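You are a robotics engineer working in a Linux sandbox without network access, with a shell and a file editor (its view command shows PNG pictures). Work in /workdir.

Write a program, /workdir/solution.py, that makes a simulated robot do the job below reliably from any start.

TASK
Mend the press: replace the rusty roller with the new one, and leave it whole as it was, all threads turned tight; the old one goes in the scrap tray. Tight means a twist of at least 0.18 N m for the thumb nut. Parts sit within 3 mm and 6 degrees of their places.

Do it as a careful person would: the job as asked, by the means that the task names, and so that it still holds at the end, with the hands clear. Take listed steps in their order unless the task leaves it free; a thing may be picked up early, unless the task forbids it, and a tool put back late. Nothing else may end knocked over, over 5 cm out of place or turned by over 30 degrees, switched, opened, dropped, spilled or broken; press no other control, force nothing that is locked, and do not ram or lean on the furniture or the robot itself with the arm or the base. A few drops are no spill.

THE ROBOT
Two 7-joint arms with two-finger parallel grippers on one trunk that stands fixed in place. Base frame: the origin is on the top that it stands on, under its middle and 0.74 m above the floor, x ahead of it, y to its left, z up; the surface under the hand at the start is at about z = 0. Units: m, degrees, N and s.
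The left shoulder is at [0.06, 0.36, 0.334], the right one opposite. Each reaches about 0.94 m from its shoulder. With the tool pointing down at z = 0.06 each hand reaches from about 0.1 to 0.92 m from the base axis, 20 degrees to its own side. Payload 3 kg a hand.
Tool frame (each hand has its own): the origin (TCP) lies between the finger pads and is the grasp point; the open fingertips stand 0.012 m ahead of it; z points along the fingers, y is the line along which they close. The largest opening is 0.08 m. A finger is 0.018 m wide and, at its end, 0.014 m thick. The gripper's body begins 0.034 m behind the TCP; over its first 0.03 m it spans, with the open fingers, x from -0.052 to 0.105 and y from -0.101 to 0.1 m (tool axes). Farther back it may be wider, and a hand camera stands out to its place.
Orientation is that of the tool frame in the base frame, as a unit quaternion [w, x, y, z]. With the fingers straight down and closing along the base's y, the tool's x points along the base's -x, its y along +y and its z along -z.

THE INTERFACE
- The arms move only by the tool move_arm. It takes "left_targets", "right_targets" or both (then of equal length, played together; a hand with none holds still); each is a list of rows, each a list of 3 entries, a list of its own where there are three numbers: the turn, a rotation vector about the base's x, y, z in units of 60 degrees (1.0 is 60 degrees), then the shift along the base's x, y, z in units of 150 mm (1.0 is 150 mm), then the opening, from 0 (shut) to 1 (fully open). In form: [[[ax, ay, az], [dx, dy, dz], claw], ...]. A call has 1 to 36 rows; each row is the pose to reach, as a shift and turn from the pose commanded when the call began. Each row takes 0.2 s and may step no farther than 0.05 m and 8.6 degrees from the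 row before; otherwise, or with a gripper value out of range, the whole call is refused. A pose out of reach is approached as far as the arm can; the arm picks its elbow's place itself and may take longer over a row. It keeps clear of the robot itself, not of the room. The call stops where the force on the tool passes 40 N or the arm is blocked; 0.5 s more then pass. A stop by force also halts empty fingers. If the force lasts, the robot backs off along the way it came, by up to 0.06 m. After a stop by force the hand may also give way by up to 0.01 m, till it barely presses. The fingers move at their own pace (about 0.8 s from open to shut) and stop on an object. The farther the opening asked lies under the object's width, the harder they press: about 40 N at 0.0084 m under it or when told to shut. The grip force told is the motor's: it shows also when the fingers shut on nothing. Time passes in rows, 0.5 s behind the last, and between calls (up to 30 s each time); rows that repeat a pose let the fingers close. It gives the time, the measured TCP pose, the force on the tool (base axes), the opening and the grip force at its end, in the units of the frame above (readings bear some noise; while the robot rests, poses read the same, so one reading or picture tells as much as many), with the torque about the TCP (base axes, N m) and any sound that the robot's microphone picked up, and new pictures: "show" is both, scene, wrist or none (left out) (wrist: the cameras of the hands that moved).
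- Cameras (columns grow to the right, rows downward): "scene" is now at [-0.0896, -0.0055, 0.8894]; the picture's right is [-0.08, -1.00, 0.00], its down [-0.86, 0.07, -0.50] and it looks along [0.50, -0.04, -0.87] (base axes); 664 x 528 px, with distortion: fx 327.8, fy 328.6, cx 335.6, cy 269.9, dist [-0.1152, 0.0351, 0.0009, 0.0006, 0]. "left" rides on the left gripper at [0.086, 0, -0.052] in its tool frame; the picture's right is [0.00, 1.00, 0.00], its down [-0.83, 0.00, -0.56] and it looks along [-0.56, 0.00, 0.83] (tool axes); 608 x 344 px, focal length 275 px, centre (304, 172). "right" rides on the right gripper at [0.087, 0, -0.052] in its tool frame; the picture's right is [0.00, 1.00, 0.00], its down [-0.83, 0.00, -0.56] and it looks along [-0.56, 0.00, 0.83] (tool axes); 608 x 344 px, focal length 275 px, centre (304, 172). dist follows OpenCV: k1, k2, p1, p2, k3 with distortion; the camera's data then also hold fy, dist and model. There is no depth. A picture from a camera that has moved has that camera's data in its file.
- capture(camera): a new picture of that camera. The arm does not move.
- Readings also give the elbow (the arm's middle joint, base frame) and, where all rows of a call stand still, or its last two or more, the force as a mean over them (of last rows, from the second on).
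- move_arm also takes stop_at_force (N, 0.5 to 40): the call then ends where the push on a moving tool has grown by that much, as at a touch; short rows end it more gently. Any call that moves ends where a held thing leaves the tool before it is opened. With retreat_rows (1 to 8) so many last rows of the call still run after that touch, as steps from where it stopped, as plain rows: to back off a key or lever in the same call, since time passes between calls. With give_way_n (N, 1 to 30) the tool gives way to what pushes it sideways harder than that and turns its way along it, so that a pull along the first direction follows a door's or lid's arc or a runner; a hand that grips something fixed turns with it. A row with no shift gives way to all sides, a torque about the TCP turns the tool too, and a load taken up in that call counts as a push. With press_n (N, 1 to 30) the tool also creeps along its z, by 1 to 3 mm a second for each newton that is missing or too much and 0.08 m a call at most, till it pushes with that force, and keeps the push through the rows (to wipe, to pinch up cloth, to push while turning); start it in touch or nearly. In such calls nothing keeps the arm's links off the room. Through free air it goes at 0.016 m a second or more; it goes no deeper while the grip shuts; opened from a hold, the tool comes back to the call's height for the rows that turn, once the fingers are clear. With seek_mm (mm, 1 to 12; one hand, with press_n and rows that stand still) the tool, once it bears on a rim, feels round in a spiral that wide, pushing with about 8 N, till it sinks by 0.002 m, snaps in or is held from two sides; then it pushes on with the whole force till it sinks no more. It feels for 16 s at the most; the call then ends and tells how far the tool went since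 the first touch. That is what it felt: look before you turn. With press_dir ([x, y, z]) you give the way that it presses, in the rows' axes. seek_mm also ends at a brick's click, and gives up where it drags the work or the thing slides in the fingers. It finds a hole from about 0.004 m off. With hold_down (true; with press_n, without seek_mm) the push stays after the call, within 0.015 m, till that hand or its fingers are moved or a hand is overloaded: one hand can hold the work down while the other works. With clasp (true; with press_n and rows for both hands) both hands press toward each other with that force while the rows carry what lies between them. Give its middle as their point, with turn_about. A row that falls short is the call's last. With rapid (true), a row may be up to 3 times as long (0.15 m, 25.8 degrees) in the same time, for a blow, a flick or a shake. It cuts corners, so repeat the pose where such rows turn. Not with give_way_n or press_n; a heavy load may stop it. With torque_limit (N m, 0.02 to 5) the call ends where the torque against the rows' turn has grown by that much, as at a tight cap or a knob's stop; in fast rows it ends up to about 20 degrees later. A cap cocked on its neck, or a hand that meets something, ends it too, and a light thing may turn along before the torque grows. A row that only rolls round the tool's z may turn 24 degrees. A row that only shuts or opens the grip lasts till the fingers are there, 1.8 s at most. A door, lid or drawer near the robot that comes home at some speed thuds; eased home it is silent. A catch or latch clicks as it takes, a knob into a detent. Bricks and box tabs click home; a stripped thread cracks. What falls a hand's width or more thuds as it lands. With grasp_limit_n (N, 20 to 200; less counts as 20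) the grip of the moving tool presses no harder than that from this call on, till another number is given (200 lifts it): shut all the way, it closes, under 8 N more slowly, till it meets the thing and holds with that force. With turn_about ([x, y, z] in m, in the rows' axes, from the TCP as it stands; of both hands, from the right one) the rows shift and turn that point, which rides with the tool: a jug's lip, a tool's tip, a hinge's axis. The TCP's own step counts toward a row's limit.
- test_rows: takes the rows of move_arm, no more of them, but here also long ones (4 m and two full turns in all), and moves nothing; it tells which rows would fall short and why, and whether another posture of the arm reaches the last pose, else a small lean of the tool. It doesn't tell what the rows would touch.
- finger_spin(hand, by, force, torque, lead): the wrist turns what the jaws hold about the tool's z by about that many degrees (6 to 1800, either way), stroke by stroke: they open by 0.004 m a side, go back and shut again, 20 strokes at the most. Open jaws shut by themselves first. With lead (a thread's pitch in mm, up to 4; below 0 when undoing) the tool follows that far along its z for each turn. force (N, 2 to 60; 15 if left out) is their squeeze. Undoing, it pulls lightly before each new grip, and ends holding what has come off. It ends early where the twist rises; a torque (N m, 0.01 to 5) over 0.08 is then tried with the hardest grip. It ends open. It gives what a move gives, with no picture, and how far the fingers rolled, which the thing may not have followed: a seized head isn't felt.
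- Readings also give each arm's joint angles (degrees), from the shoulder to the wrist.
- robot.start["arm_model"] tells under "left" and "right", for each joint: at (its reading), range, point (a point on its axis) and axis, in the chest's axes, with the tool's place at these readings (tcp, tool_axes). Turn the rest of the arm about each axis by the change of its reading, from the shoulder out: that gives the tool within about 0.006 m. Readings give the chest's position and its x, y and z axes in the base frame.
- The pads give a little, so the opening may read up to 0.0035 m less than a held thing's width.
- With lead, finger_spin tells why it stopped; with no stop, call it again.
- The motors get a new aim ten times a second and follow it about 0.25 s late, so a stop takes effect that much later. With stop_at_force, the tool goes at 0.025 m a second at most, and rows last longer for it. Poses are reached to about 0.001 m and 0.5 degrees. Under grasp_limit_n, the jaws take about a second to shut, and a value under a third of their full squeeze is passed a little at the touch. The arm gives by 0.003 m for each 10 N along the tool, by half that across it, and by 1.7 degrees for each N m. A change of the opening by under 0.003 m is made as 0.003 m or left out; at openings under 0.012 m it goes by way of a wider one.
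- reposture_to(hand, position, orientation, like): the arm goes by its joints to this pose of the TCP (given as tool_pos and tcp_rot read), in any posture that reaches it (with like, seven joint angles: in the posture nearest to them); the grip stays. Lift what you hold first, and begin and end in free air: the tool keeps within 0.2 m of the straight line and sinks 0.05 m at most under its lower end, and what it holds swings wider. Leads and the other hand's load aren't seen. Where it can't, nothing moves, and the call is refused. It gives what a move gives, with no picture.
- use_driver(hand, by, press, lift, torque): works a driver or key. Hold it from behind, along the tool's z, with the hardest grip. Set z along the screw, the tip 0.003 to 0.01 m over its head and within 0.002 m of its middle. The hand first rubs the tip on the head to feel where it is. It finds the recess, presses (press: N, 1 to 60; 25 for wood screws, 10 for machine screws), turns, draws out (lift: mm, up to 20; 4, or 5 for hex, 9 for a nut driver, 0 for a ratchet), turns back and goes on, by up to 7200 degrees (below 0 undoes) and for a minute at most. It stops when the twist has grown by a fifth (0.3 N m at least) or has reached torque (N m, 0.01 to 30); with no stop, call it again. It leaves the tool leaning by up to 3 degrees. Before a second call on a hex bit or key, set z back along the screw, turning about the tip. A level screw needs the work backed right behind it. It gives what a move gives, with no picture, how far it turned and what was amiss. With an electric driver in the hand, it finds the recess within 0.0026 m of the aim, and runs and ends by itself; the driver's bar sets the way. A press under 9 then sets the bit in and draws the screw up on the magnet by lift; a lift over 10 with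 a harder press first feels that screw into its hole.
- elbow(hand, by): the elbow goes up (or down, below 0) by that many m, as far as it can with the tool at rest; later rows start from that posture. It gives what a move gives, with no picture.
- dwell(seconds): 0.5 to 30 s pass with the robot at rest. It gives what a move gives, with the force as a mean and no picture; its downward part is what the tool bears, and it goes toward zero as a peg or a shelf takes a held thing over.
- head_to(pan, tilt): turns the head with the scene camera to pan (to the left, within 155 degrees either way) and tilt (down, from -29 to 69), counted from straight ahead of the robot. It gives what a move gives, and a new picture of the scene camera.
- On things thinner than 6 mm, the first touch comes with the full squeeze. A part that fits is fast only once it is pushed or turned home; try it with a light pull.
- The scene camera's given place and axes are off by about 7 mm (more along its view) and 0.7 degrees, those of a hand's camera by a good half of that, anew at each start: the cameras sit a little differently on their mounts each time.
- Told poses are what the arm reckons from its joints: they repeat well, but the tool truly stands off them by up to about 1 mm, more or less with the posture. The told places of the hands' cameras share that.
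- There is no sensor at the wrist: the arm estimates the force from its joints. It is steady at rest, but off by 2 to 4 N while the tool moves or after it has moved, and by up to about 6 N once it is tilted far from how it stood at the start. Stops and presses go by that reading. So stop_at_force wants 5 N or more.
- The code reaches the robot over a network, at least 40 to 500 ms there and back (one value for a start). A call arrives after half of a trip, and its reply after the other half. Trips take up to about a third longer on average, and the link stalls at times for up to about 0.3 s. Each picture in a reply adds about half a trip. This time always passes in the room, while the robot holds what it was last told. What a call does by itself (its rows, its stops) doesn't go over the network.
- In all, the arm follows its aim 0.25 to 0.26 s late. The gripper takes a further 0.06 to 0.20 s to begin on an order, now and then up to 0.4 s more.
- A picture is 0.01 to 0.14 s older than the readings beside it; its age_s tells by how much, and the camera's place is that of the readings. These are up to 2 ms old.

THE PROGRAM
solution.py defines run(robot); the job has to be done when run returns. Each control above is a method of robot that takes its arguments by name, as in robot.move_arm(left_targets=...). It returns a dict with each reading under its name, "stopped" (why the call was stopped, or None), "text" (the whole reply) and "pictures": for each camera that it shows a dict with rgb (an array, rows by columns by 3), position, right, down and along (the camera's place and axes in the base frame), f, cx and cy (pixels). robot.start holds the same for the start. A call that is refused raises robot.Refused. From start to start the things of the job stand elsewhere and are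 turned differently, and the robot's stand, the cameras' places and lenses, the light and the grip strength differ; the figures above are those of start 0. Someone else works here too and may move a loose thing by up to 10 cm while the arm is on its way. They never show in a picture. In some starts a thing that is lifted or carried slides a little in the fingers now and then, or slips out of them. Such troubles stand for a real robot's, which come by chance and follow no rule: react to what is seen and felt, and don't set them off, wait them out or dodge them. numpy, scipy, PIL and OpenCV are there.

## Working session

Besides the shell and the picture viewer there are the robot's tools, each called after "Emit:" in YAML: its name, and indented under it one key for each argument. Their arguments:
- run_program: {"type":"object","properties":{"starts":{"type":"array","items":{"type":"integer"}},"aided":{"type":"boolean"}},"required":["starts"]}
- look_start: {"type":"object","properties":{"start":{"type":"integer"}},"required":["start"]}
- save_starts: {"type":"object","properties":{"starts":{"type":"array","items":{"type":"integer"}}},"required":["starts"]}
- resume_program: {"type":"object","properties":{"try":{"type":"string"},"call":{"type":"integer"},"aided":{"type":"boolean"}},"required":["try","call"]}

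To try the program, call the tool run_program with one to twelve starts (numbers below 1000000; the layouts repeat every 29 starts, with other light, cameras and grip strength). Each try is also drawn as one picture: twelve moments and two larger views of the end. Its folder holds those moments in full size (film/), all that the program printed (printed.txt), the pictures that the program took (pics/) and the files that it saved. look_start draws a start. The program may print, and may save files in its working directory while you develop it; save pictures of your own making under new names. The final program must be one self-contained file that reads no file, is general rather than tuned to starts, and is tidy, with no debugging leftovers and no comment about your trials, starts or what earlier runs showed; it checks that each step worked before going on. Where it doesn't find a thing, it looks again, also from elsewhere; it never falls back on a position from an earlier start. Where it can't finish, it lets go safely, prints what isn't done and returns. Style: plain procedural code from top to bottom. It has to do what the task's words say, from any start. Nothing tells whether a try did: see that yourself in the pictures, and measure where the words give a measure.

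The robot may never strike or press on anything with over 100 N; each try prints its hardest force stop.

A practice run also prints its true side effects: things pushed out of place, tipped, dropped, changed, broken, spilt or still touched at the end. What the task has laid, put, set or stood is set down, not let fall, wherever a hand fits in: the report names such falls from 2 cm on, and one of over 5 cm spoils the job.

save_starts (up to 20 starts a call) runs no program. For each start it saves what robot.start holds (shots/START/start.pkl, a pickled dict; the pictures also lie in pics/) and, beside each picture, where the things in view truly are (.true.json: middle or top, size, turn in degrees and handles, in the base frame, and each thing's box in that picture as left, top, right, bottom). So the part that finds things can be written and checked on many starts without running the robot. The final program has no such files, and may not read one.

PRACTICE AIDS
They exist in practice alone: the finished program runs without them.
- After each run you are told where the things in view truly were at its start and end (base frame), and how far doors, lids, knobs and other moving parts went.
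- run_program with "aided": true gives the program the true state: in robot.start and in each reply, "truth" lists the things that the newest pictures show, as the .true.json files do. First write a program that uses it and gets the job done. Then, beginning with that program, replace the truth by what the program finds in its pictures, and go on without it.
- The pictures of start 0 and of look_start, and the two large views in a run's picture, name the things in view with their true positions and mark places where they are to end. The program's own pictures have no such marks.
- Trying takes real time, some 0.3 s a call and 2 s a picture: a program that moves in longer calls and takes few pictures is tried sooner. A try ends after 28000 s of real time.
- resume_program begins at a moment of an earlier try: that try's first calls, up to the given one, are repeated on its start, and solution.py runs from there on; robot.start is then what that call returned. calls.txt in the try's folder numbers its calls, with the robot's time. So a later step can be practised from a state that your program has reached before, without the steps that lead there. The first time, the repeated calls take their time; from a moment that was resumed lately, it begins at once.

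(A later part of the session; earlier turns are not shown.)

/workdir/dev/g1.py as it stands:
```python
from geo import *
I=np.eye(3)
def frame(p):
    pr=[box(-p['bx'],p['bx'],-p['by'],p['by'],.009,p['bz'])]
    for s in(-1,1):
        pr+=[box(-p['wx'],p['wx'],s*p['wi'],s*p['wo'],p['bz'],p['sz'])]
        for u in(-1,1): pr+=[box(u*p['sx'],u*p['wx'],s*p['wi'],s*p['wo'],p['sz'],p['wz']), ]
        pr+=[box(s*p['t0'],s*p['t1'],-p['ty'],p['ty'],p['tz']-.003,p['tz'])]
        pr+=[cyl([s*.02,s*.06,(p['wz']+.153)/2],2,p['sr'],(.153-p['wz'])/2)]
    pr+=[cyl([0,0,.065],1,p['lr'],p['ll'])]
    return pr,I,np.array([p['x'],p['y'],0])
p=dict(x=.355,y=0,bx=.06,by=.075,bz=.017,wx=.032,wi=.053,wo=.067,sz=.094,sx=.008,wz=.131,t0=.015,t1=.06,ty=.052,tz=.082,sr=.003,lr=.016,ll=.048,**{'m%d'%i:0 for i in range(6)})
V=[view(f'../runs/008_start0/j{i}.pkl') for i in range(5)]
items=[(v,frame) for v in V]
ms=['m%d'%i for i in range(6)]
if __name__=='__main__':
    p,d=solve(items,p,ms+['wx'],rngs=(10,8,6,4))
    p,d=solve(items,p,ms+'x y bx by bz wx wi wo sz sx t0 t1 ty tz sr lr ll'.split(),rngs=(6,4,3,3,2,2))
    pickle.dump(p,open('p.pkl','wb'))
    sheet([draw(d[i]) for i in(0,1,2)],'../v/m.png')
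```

View /workdir/v/m.png

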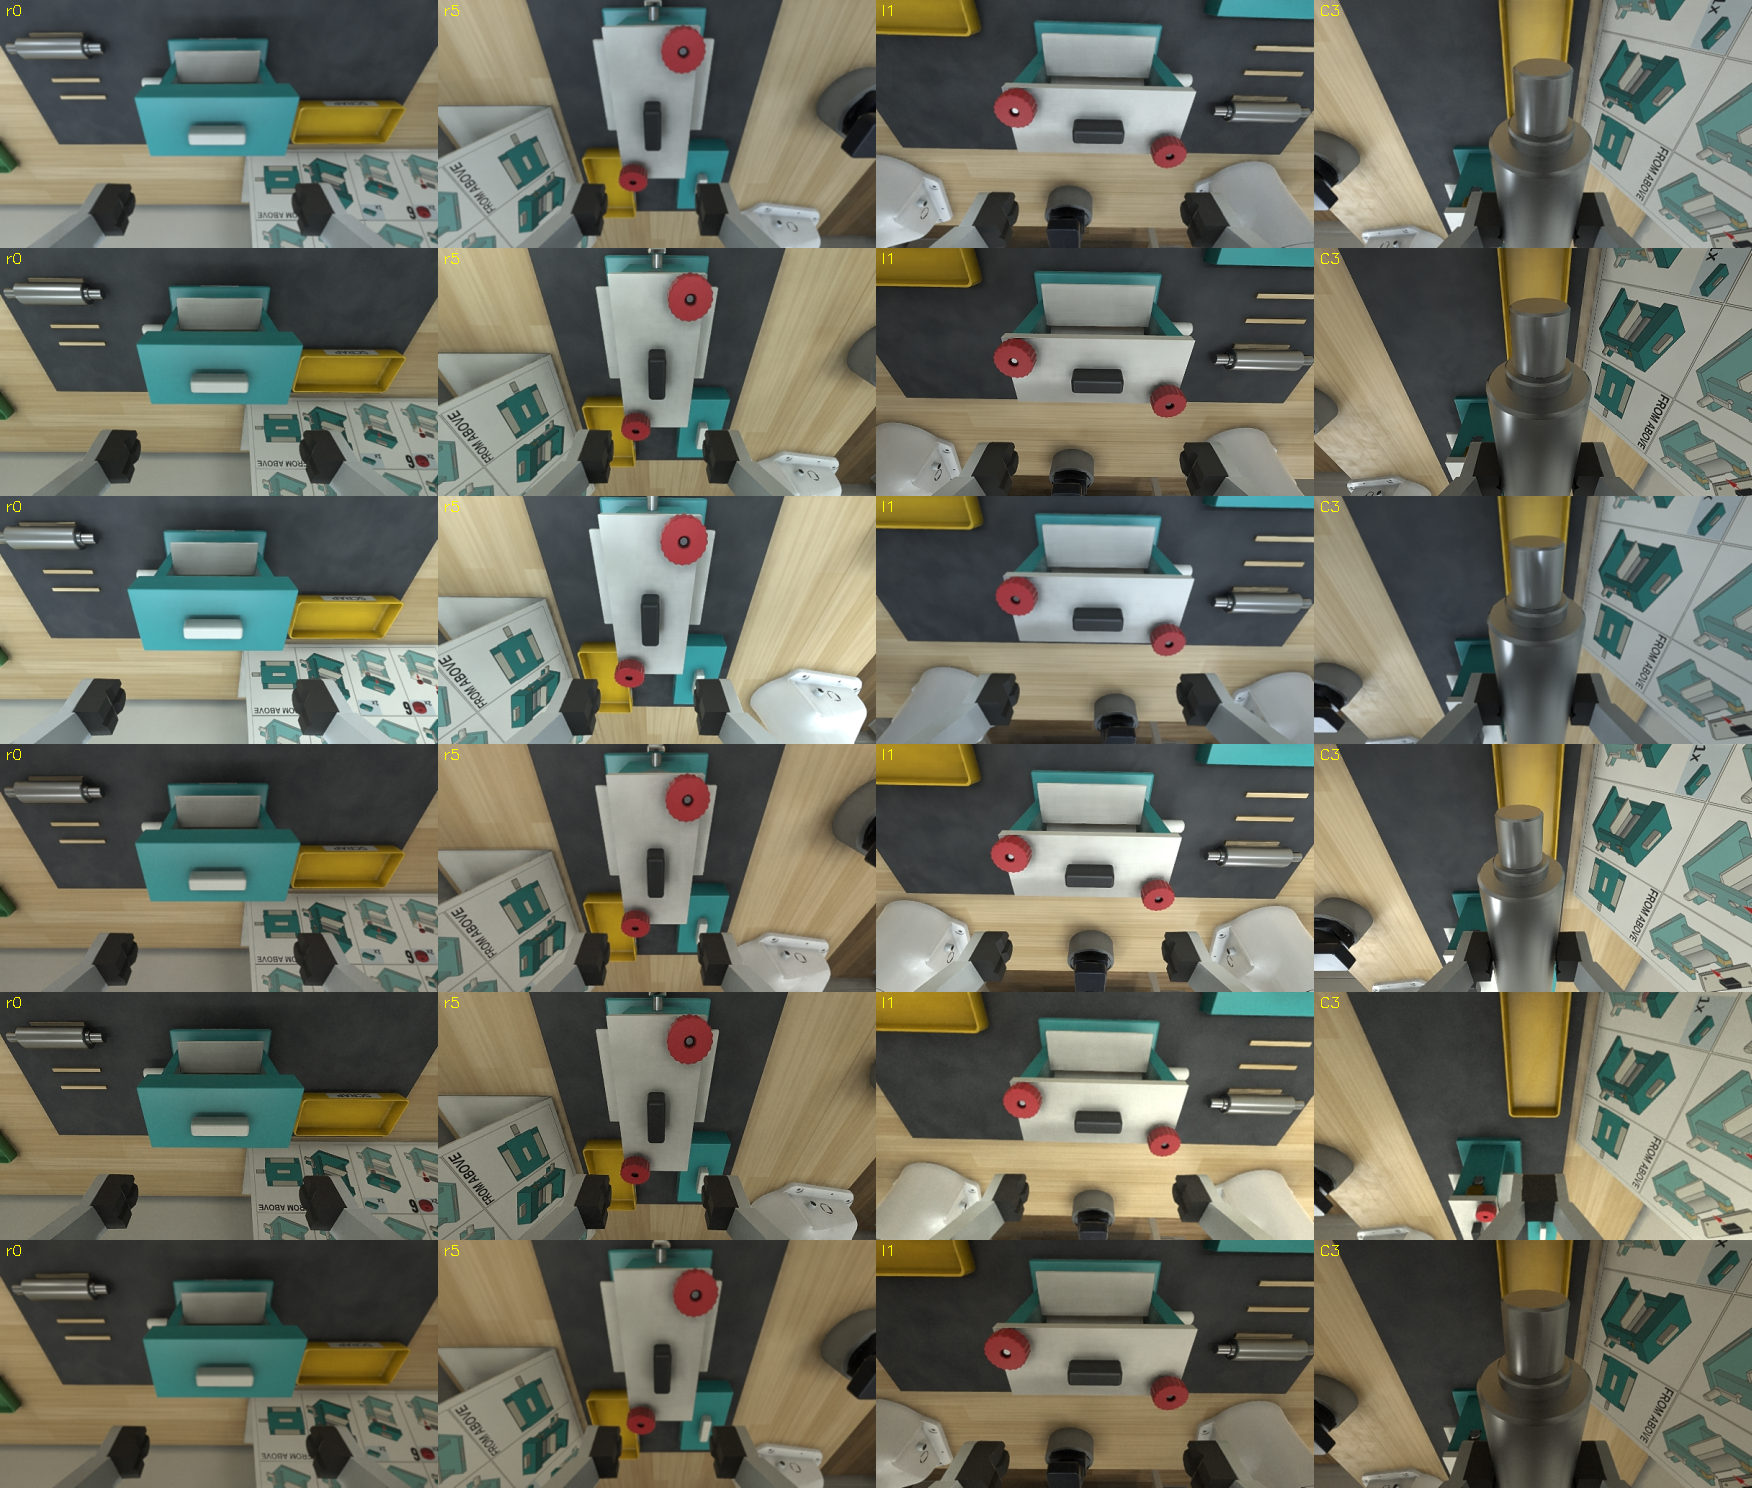

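```bash
cd /workdir; ls; ls dev runs; cat dev/lib0.py; cat dev/geo.py; nproc; free -g
```

```text
dev
pics
runs
shots
solution.py
start0
v
dev:
e1.py
e2.py
e3.py
e4.py
e5.py
e6.py
e7.py
e8.py
g1.py
g2.py
g3.py
geo.py
lib0.py
mont.py
p.pkl
p2.pkl
p3.pkl

runs:
002_start0
003_start0
004_start0
005_start0
006_start0
007_start0
008_start0
009_start0
010_start1
010_start2
010_start3
010_start4
010_start5
010_start6
import numpy as np, cv2, pickle, time
from scipy.spatial.transform import Rotation as Rot

S = {}
def init(robot):
    S['robot'] = robot; S['r'] = robot.start
    S['claw'] = {h: min(1.0, robot.start[h + '_finger_gap'] / 0.08) for h in ('left', 'right')}
def pos(h): return np.array(S['r'][h + '_tool_pos'], float)
def rot(h):
    w, x, y, z = S['r'][h + '_tcp_rot']
    return Rot.from_quat([x, y, z, w])
def down(yaw=0, pitch=0, roll=0):
    return Rot.from_euler('z', yaw, degrees=True) * Rot.from_euler('y', pitch, degrees=True) * Rot.from_euler('x', roll, degrees=True) * Rot.from_quat([0, 1, 0, 0])
def rep(tag, h):
    r = S['r']
    e = (rot(h) * down().inv()).as_euler('ZYX', degrees=True)
    print(f"{tag:12s} t={r['time']:.1f} {h[0]} p={np.round(pos(h),4).tolist()} ypr={np.round(e,1).tolist()} F={r[h+'_wrist_force']} T={r[h+'_wrist_torque']} gap={r[h+'_finger_gap']} gf={r[h+'_finger_force']} stop={r['stopped']} j={r[h+'_joint angles']}")
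    extra = [l for l in r['text'].split('\n') if not l.startswith(('time', 'left_', 'right_', 'chest', 'head', 'left joints', 'right joints'))]
    if extra: print('      ', extra)
def call(name, **kw):
    S['r'] = getattr(S['robot'], name)(**kw)
    return S['r']
def goto(h, p=None, R=None, claw=None, step=0.04, hold=0, tag='goto', **kw):
    if claw is not None: S['claw'][h] = claw
    d = np.zeros(3) if p is None else np.array(p, float) - pos(h)
    rv = np.zeros(3) if R is None else (R * rot(h).inv()).as_rotvec(degrees=True)
    n = max(1, int(np.ceil(max(np.linalg.norm(d) / step, np.linalg.norm(rv) / 8))))
    rows = [[(rv * k / n / 60).tolist(), (d * k / n / 0.15).tolist(), S['claw'][h]] for k in range(1, n + 1)]
    rows += [rows[-1]] * hold
    call('move_arm', **{h + '_targets': rows}, **kw)
    rep(tag, h)
    return S['r']
def grip(h, w, **kw):
    return goto(h, claw=w / 0.08, hold=kw.pop('hold', 2), tag='grip', **kw)
def snap(cam, name=None):
    r = S['robot'].capture(camera=cam); S['truth'] = r.get('truth')
    pic = r['pictures'][cam]
    if name:
        pickle.dump({k: v for k, v in S['r'].items() if k != 'pictures'} | {'pic': pic, 'truth': r.get('truth')}, open(name + '.pkl', 'wb'))
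    return pic
def lookat(h, target, dist, yaw, pitch=0, roll=0, name=None):
    R = down(yaw, pitch, roll)
    p = np.array(target) - R.apply(np.array([0.086, 0, -0.052]) + dist * np.array([-0.56, 0, 0.828]))
    goto(h, p, R, hold=1, tag='look')
    return snap(h, name)
def truth(names=None):
    for t in S.get('truth') or []:
        if names is None or any(n in t['name'] for n in names): print('   T', {k: v for k, v in t.items() if k != 'box'})
def T(name):
    for t in S.get('truth') or []:
        if t['name'] == name: return t
def inhand(h, name, tag):
    snap(h, tag); t = T(name)
    if t: print('   IN', tag, 't=%.1f' % S['r']['time'], np.round(rot(h).inv().apply(np.array(t['centre']) - pos(h)) * 1000, 1), t['centre'], t['yaw'], t['tilt'], S['r'][h + '_finger_gap'])
    else: print('   IN', tag, 'not seen')
"""Offline: fit dimensions + camera mount from saved views."""
import numpy as np, cv2, pickle
from scipy.spatial.transform import Rotation as Rot
from scipy.ndimage import map_coordinates
from PIL import Image
def box(x0,x1,y0,y1,z0,z1): return ('b',np.array([(x0+x1)/2,(y0+y1)/2,(z0+z1)/2]),np.abs([(x1-x0)/2,(y1-y0)/2,(z1-z0)/2]),0)
def cyl(c,ax,r,h):
    half=np.full(3,float(r)); half[ax]=h
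    return ('c',np.array(c,float),half,ax)
def inside(prims,P):
    m=np.zeros(len(P),bool)
    for k,c,h,ax in prims:
        d=P-c; ok=(np.abs(d)<h).all(1)
        if k=='c': ok&=(d**2).sum(1)-d[:,ax]**2<h[(ax+1)%3]**2
        m|=ok
    return m
def hidden(prims,P,eye,eps=0.0003):
    D=eye-P; D=np.where(np.abs(D)<1e-9,1e-9,D); m=np.zeros(len(P),bool)
    for k,c,h,ax in prims:
        h=h-eps; O=P-c
        a=(-h-O)/D; b=(h-O)/D
        lo=np.minimum(a,b).max(1); hi=np.maximum(a,b).min(1)
        if k=='c':
            o=np.delete(O,ax,1); d=np.delete(D,ax,1)
            A=(d*d).sum(1); B=(o*d).sum(1); C=(o*o).sum(1)-h[(ax+1)%3]**2
            q=B*B-A*C; s=np.sqrt(np.maximum(q,0))
            lo=np.maximum(lo,(-B-s)/A); hi=np.where(q>0,np.minimum(hi,(-B+s)/A),-1)
        m|=(hi>np.maximum(lo,0))&(lo<1)
    return m
def edges(prims,eye,n=10):
    P=[];T=[];N1=[];N2=[];L=[]; E=np.eye(3); t=np.linspace(-.85,.85,n)[:,None]; o=np.ones((n,1))
    for k,c,h,ax in prims:
        if k=='b':
            for a in range(3):
                i,j=(a+1)%3,(a+2)%3
                for s in(-1,1):
                    for u in(-1,1):
                        P.append(c+s*h[i]*E[i]+u*h[j]*E[j]+t*h[a]*E[a]);T.append(o*E[a]);N1.append(o*s*E[i]);N2.append(o*u*E[j]);L.append(np.zeros(n))
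        else:
            i,j=(ax+1)%3,(ax+2)%3; r=h[i]; an=np.arange(3*n)[:,None]*2*np.pi/(3*n)
            rad=np.cos(an)*E[i]+np.sin(an)*E[j]
            for s in(-1,1):
                P.append(c+r*rad+s*h[ax]*E[ax]);T.append(np.cross(E[ax],rad));N1.append(rad);N2.append(0*rad+s*E[ax]);L.append(np.zeros(3*n))
            v=eye-c; b=np.arctan2(v[j],v[i]); w=np.arccos(min(1,r/np.hypot(v[i],v[j])))
            for s in(-1,1):
                d=np.cos(b+s*w)*E[i]+np.sin(b+s*w)*E[j]
                P.append(c+r*d+t*h[ax]*E[ax]);T.append(o*E[ax]);N1.append(o*d);N2.append(o*d);L.append(np.ones(n))
    P,T,N1,N2,L=[np.concatenate(x) for x in(P,T,N1,N2,L)]
    e=0.0002
    a,b,c=inside(prims,P+e*(N1+N2)),inside(prims,P+e*(N1-N2)),inside(prims,P+e*(N2-N1))
    ok=np.where(L>0,~a,~((~a&(b|c))|(a&b&c)))
    return P,T,ok
def view(f):
    d=pickle.load(open(f,'rb')); p=d['pic']; h='left' if 'left' in f or f.split('/')[-1][0]=='l' else 'right'
    w,x,y,z=d[h+'_tcp_rot']
    return dict(rgb=p['rgb'],c=np.array(p['position']),R=np.array([p['right'],p['down'],p['along']]),f=p['f'],cx=p['cx'],cy=p['cy'],tp=np.array(d[h+'_tool_pos']),tR=Rot.from_quat([x,y,z,w]).as_matrix(),gap=d[h+'_finger_gap'],name=f,img=np.sqrt(cv2.GaussianBlur(p['rgb'].astype(np.float32),(0,0),0.6)+8))
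def cam(v,m):
    return v['c']+v['R'].T@m[:3], Rot.from_rotvec(m[3:6]).as_matrix()@v['R']
def proj(v,m,P):
    c,R=cam(v,m); q=(P-c)@R.T
    return q[:,:2]/q[:,2:]*v['f']+[v['cx']-.5,v['cy']-.5]
def fingers(v):
    g=v['gap']/2
    return [box(-.012,.012,s*(g-.001),s*(g+.017),-.04,.0135) for s in(-1,1)]+[box(-.012,.012,s*(g+.008),s*(g+.04),-.05,-.004) for s in(-1,1)]
def search(v,uv,n,rng):
    s=np.arange(-rng-1,rng+1.01,.5); t=np.stack([-n[:,1],n[:,0]],1)
    prof=0
    for k in(-1.5,0,1.5):
        xy=(uv[:,None]+s[None,:,None]*n[:,None]+k*t[:,None]).astype(np.float32)
        prof=prof+cv2.remap(v['img'],xy[...,0],xy[...,1],cv2.INTER_LINEAR,borderMode=cv2.BORDER_REPLICATE)/3
    g=np.linalg.norm(prof[:,2:]-prof[:,:-2],axis=2); s=s[1:-1]
    pk=(g[:,1:-1]>=g[:,:-2])&(g[:,1:-1]>g[:,2:])
    sc=pk*g[:,1:-1]*np.exp(-.5*(s[1:-1]/(.7*rng))**2); i=sc.argmax(1)+1; r=np.arange(len(uv))
    a,b,c=g[r,i-1],g[r,i],g[r,i+1]
    return s[i]+.25*(a-c)/np.minimum(a-2*b+c,-1e-6), np.where(sc.max(1)>0,b,0)
def solve(items,p0,free,rngs=(8,6,4,3,2,2),thr=.5):
    """items: list of (view, model(p)->(prims,R,t), occl(p)->list of (prims,R,t))"""
    p=dict(p0)
    M=lambda p:np.array([p['m%d'%i] for i in range(6)])
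    def pts(it,p):
        v=it[0]; prims,R,t=it[1](p); eye=cam(v,M(p))[0]
        P,T,ok=edges(prims,(eye-t)@R)
        return P@R.T+t,T@R.T,ok,prims,R,t,eye
    for rng in rngs:
        J=[];r=[];dbg=[]
        for it in items:
            v=it[0]; P,T,ok,prims,R,t,eye=pts(it,p)
            for pr,Ro,to in [(prims,R,t),(fingers(v),v['tR'],v['tp'])]+(it[2](p) if len(it)>2 else []):
                ok=ok&~hidden(pr,(P-to)@Ro,(eye-to)@Ro)
            uv=proj(v,M(p),P); ok&=(uv>2).all(1)&(uv<[605,341]).all(1)
            d=proj(v,M(p),P+1e-4*T)-uv; d/=np.linalg.norm(d,axis=1)[:,None]+1e-12; n=np.stack([d[:,1],-d[:,0]],1)
            idx=np.where(ok)[0]; off,st=search(v,uv[idx],n[idx],rng); good=st>thr
            dbg.append((v,uv[idx],n[idx],off,good)); idx=idx[good]
            Ji=[]
            for k in free:
                q=dict(p); q[k]+=1e-5
                Ji.append(((proj(v,M(q),pts(it,q)[0][idx])-uv[idx])*n[idx]).sum(1)/1e-5)
            J.append(np.array(Ji).T); r.append(off[good])
        J=np.vstack(J); r=np.concatenate(r); dx=np.zeros(len(free))
        for _ in range(10):
            w=1/(1+((r-J@dx)/(rng/5))**2); H=J.T@(J*w[:,None])+np.eye(len(free))*1e3
            dx=np.linalg.solve(H,J.T@(w*r))
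        for k,x in zip(free,dx): p[k]+=x
    print('n',len(r),'med',np.median(np.abs(r-J@dx)).round(3),' '.join(f"{k}={p[k]*1000:.2f}({s*500:.2f})" for k,s in zip(free,np.sqrt(np.diag(np.linalg.inv(H))))))
    return p,dbg
def draw(d,crop=None,sc=3):
    v,uv,n,off,good=d
    im=cv2.resize(v['rgb'],None,fx=sc,fy=sc,interpolation=cv2.INTER_CUBIC)
    for u,g,o in zip(uv,good,off):
        cv2.circle(im,tuple(((u+.5)*sc-.5).round().astype(int)),1,(0,255,0) if g and abs(o)<.8 else (255,0,255),-1)
    if crop is None:
        a=np.maximum(uv.min(0)-15,0).astype(int); b=(uv.max(0)+15).astype(int); crop=(a[0],a[1],b[0],b[1])
    return im[crop[1]*sc:crop[3]*sc,crop[0]*sc:crop[2]*sc]
def sheet(ims,out,width=1800):
    rows=[];cur=[];x=0
    for a in ims:
        if x+a.shape[1]>width and cur: rows.append(cur);cur=[];x=0
        cur.append(a);x+=a.shape[1]+4
    rows.append(cur)
    W=np.zeros((sum(max(a.shape[0] for a in r)+4 for r in rows),max(sum(a.shape[1]+4 for a in r) for r in rows),3),np.uint8);y=0
    for r in rows:
        x=0
        for a in r: W[y:y+a.shape[0],x:x+a.shape[1]]=a;x+=a.shape[1]+4
        y+=max(a.shape[0] for a in r)+4
    Image.fromarray(W).save(out)
2
               total        used        free      shared  buff/cache   available
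Mem:               3           0           3           0           0           3
Swap:              0           0           0
```

View /workdir/start0/pics/000_scene.png

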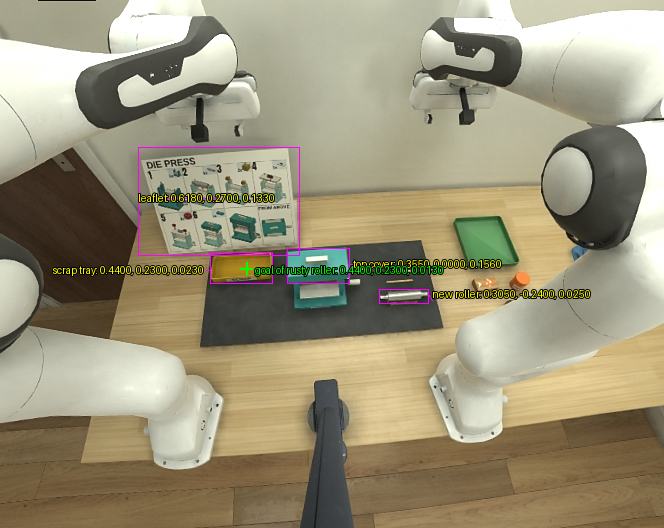

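```bash
cd /workdir; cat dev/mont.py; cat dev/g3.py | head -60; ls runs/00[3-9]_start0/*.pkl | tr '\n' ' '; ls runs/010_start1; cat dev/e8.py
```

```text
import sys, pickle, numpy as np, cv2
from PIL import Image
def load(f):
    if f.endswith('.pkl'): return pickle.load(open(f,'rb'))['pic']['rgb']
    return np.array(Image.open(f).convert('RGB'))
out=sys.argv[1]; cols=int(sys.argv[2]); sc=float(sys.argv[3]); fs=sys.argv[4:]
ims=[]
for f in fs:
    a=np.ascontiguousarray(load(f)); a=cv2.resize(a,None,fx=sc,fy=sc,interpolation=cv2.INTER_CUBIC if sc>1 else cv2.INTER_AREA)
    cv2.putText(a,f.split('/')[-1][:-4],(5,15),0,0.5,(255,255,0),1); ims.append(a)
h=max(a.shape[0] for a in ims); w=max(a.shape[1] for a in ims)
W=np.zeros((h*((len(ims)+cols-1)//cols),w*cols,3),np.uint8)
for i,a in enumerate(ims): W[(i//cols)*h:(i//cols)*h+a.shape[0],(i%cols)*w:(i%cols)*w+a.shape[1]]=a
Image.fromarray(W).save(out)
from g1 import *
p=pickle.load(open('p2.pkl','rb'))
R9='../runs/009_start0/'
items+= [(view(R9+f'k{i}.pkl'),frame) for i in range(5)]
p,d=solve(items,p,ms+'x y wz wx wi wo sz sx tz t0 t1 ty bx by bz'.split(),rngs=(4,3,2,2))
def held(fn): return lambda p:(fn(p),Rot.from_rotvec([p['Ha'],p['Hb'],p['Hc']]).as_matrix(),np.array([p['Hx'],p['Hy'],p['Hz']]))
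def blockp(p): return [box(-p['kw'],p['kw'],-p['ki'],p['ki'],0,p['k1'])]+[box(-p['kx'],p['kx'],s*p['ki'],s*p['ko'],p['k0'],p['k1']) for s in(-1,1)]
p.update(Ha=0,Hb=0,Hc=0,Hx=.5545,Hy=-.1505,Hz=0,k0=.003,k1=.022,kw=.0075,ki=.0075,ko=.0105,kx=.012)
V=[view(R9+f'k{i}.pkl') for i in(5,6,7)]+[view('../runs/008_start0/h03.pkl')]
p,d=solve([(v,held(blockp)) for v in V],p,'Hx Hy Hz Hc'.split(),rngs=(6,4,3,2,2))
p,d=solve([(v,held(blockp)) for v in V],p,'Hx Hy Hz Hc k0 k1 kw ki ko kx'.split(),rngs=(3,2,2)); out=[draw(d[i],sc=5) for i in (0,1,3)]
def platep(p): return [box(-p['pw'],p['pw'],-p['pl'],p['pl'],0,p['p1']),box(-p['gw'],p['gw'],-p['gl'],p['gl'],p['p1'],p['g1'])]
p.update(Ha=0,Hb=0,Hc=0,Hx=.4655,Hy=-.201,Hz=.009,p1=.008,g1=.026)
V=[view(R9+f'k{i}.pkl') for i in(7,8,10)]
p,d=solve([(v,held(platep)) for v in V[:2]],p,'Hx Hy Hz Hc'.split(),rngs=(6,4,3,2,2))
p,d=solve([(v,held(platep)) for v in V[:2]],p,'Hx Hy Hz Hc p1 g1 gw gl pw pl'.split(),rngs=(3,2,2)); out+=[draw(d[0],sc=3)]
def nutp(p): return [cyl([0,0,(p['n0']+.016)/2],2,p['nr'],(.016-p['n0'])/2)]
v=view(R9+'k9.pkl'); print(v['tp']); p.update(Ha=0,Hb=0,Hc=0,Hx=v['tp'][0],Hy=v['tp'][1],Hz=v['tp'][2]-.0145,n0=.004)
p,d=solve([(v,held(nutp))],p,'Hx Hy Hz n0'.split(),rngs=(6,4,3,2,2)); out+=[draw(d[0],sc=5)]
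def rollp(p): return [cyl([0,0,0],1,p['rr'],p['rl']),cyl([0,0,0],1,p['or'],p['ol']),cyl([0,0,0],1,p['jr'],p['jl'])]
V=[view('../runs/003_start0/a%d.pkl'%i) for i in (0,1,5,7)]+[view(R9+'k10.pkl'),view('../runs/008_start0/h00.pkl'),view('../runs/008_start0/j4.pkl')]
p.update(Hx=.3055,Hy=-.2408,Hz=.025,rr=.016,rl=.046,ol=.052,jr=.0075,jl=.069,**{'or':.01})
p,d=solve([(v,held(rollp)) for v in V],p,'Hx Hy Hz Hc rr rl or ol jr jl'.split(),rngs=(4,3,2,2)); out+=[draw(d[3],sc=4),draw(d[5],sc=4)]
sheet(out,'../v/m.png')
pickle.dump(p,open('p3.pkl','wb'))
runs/003_start0/a0.pkl runs/003_start0/a1.pkl runs/003_start0/a2.pkl runs/003_start0/a3.pkl runs/003_start0/a4.pkl runs/003_start0/a5.pkl runs/003_start0/a6.pkl runs/003_start0/a7.pkl runs/003_start0/a8.pkl runs/003_start0/l0.pkl runs/003_start0/l1.pkl runs/003_start0/l2.pkl runs/004_start0/b0.pkl runs/004_start0/b1.pkl runs/004_start0/b2.pkl runs/004_start0/b3.pkl runs/004_start0/c0.pkl runs/004_start0/c1.pkl runs/004_start0/c2.pkl runs/004_start0/c3.pkl runs/004_start0/c4.pkl runs/005_start0/d0.pkl runs/005_start0/d1.pkl runs/005_start0/d2.pkl runs/005_start0/d3.pkl runs/006_start0/e0.pkl runs/006_start0/e1.pkl runs/006_start0/e2.pkl runs/006_start0/e3.pkl runs/006_start0/e4.pkl runs/007_start0/f0.pkl runs/007_start0/f1.pkl runs/007_start0/f2.pkl runs/007_start0/f3.pkl runs/007_start0/g0.pkl runs/007_start0/g1.pkl runs/007_start0/g2.pkl runs/007_start0/g3.pkl runs/007_start0/g4.pkl runs/008_start0/h00.pkl runs/008_start0/h01.pkl runs/008_start0/h02.pkl runs/008_start0/h03.pkl runs/008_start0/h10.pkl runs/008_start0/h11.pkl runs/008_start0/h12.pkl runs/008_start0/h13.pkl runs/008_start0/i0.pkl runs/008_start0/i1.pkl runs/008_start0/i2.pkl runs/008_start0/i3.pkl runs/008_start0/j0.pkl runs/008_start0/j1.pkl runs/008_start0/j2.pkl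 runs/008_start0/j3.pkl runs/008_start0/j4.pkl runs/009_start0/k0.pkl runs/009_start0/k1.pkl runs/009_start0/k10.pkl runs/009_start0/k11.pkl runs/009_start0/k2.pkl runs/009_start0/k3.pkl runs/009_start0/k4.pkl runs/009_start0/k5.pkl runs/009_start0/k6.pkl runs/009_start0/k7.pkl runs/009_start0/k8.pkl runs/009_start0/k9.pkl runs/009_start0/l3.pkl runs/009_start0/l4.pkl runs/009_start0/l5.pkl A0.pkl
A1.pkl
A2.pkl
A3.pkl
A4.pkl
A5.pkl
Apre0.pkl
B0.pkl
B1.pkl
B2.pkl
B3.pkl
B4.pkl
B5.pkl
Bpre0.pkl
C0.pkl
C1.pkl
C2.pkl
C3.pkl
C4.pkl
C5.pkl
Cpre0.pkl
D0.pkl
D1.pkl
D2.pkl
D3.pkl
D4.pkl
D5.pkl
Dpre0.pkl
Dpre1.pkl
Dpre2.pkl
calls.txt
film
film.png
l0.pkl
l1.pkl
l2.pkl
pics
printed.txt
r0.pkl
r1.pkl
r2.pkl
r3.pkl
r4.pkl
r5.pkl
solution.py
def carry(h, name, dz, yaw, dest, tag, w):
    snap(h); t = T(name)
    if t is None:
        snap('scene'); t = T(name)
    for i in range(3):
        c = np.array(t['centre']); y = t['yaw'] % 180 - 90 + yaw
        goto(h, [pos(h)[0], pos(h)[1], 0.26])
        goto(h, [c[0], c[1], 0.26], down(y), claw=w / 0.08)
        goto(h, c + [0, 0, dz + 0.06], down(y), hold=1)
        inhand(h, name, tag + 'pre%d' % i); t = T(name) or t
        if np.linalg.norm(np.array(t['centre']) - c) < 0.003: break
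        print('MOVED', name, c, t)
    goto(h, c + [0, 0, dz], down(y), hold=1, stop_at_force=8)
    grip(h, 0); inhand(h, name, tag + '0')
    goto(h, c + [0, 0, dz + 0.04], step=0.01); inhand(h, name, tag + '1')
    goto(h, [c[0], c[1], 0.24]); inhand(h, name, tag + '2')
    goto(h, [dest[0], dest[1], 0.24], down(yaw)); inhand(h, name, tag + '3')
    goto(h, [dest[0], dest[1], dest[2] + 0.02]); inhand(h, name, tag + '4')
    goto(h, [dest[0], dest[1], dest[2] - 0.01], stop_at_force=6, step=0.003)
    grip(h, w); goto(h, pos(h) + [0, 0, 0.07]); inhand(h, name, tag + '5')
    goto(h, [pos(h)[0], pos(h)[1], 0.26])
def run(robot):
    init(robot); S['truth'] = robot.start['truth']
    c = np.array(T('top cover')['centre']) * [1, 1, 0]
    h = 'right'
    goto('left', [0.35, 0.55, 0.40], down(0))
    lookat(h, c + [0, 0, 0.15], 0.22, 0, name='r0')
    lookat(h, c + [0, 0, 0.15], 0.22, 180 - 1, name='r1')
    lookat(h, c + [0, 0, 0.15], 0.22, 90, name='r2')
    carry(h, 'top cover', 0.022, 90, c + [-0.08, 0.2, 0.056], 'A', 0.045)
    lookat(h, c + [0, 0, 0.14], 0.17, 0, name='r3')
    lookat(h, c + [0, 0, 0.14], 0.17, 179, name='r4')
    lookat(h, c + [0, 0, 0.14], 0.17, 90, name='r5')
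    carry(h, 'top cover', 0.022, 90, c + [0.11, -0.2, 0.056], 'B', 0.045)
    goto(h, [0.35, -0.55, 0.40], down(0))
    h = 'left'
    lookat(h, c + [0, 0, 0.14], 0.17, 0, name='l0')
    lookat(h, c + [0, 0, 0.14], 0.17, -179, name='l1')
    lookat(h, c + [0, 0, 0.14], 0.17, -90, name='l2')
    carry(h, 'new roller', 0.003, -90, c + [0.085, 0.23, 0.032], 'C', 0.05)
    carry(h, 'new roller', 0.003, -90, c + [0.02, -0.24, 0.028], 'D', 0.05)
```

```bash
cd /workdir; python3 dev/mont.py v/m.png 3 1 runs/003_start0/a1.pkl runs/004_start0/c1.pkl runs/004_start0/c3.pkl runs/007_start0/f1.pkl runs/007_start0/g1.pkl runs/008_start0/h01.pkl runs/008_start0/i1.pkl runs/008_start0/j1.pkl runs/009_start0/k7.pkl runs/009_start0/k9.pkl runs/006_start0/e1.pkl runs/004_start0/b1.pkl
```

```text
(no output)
```

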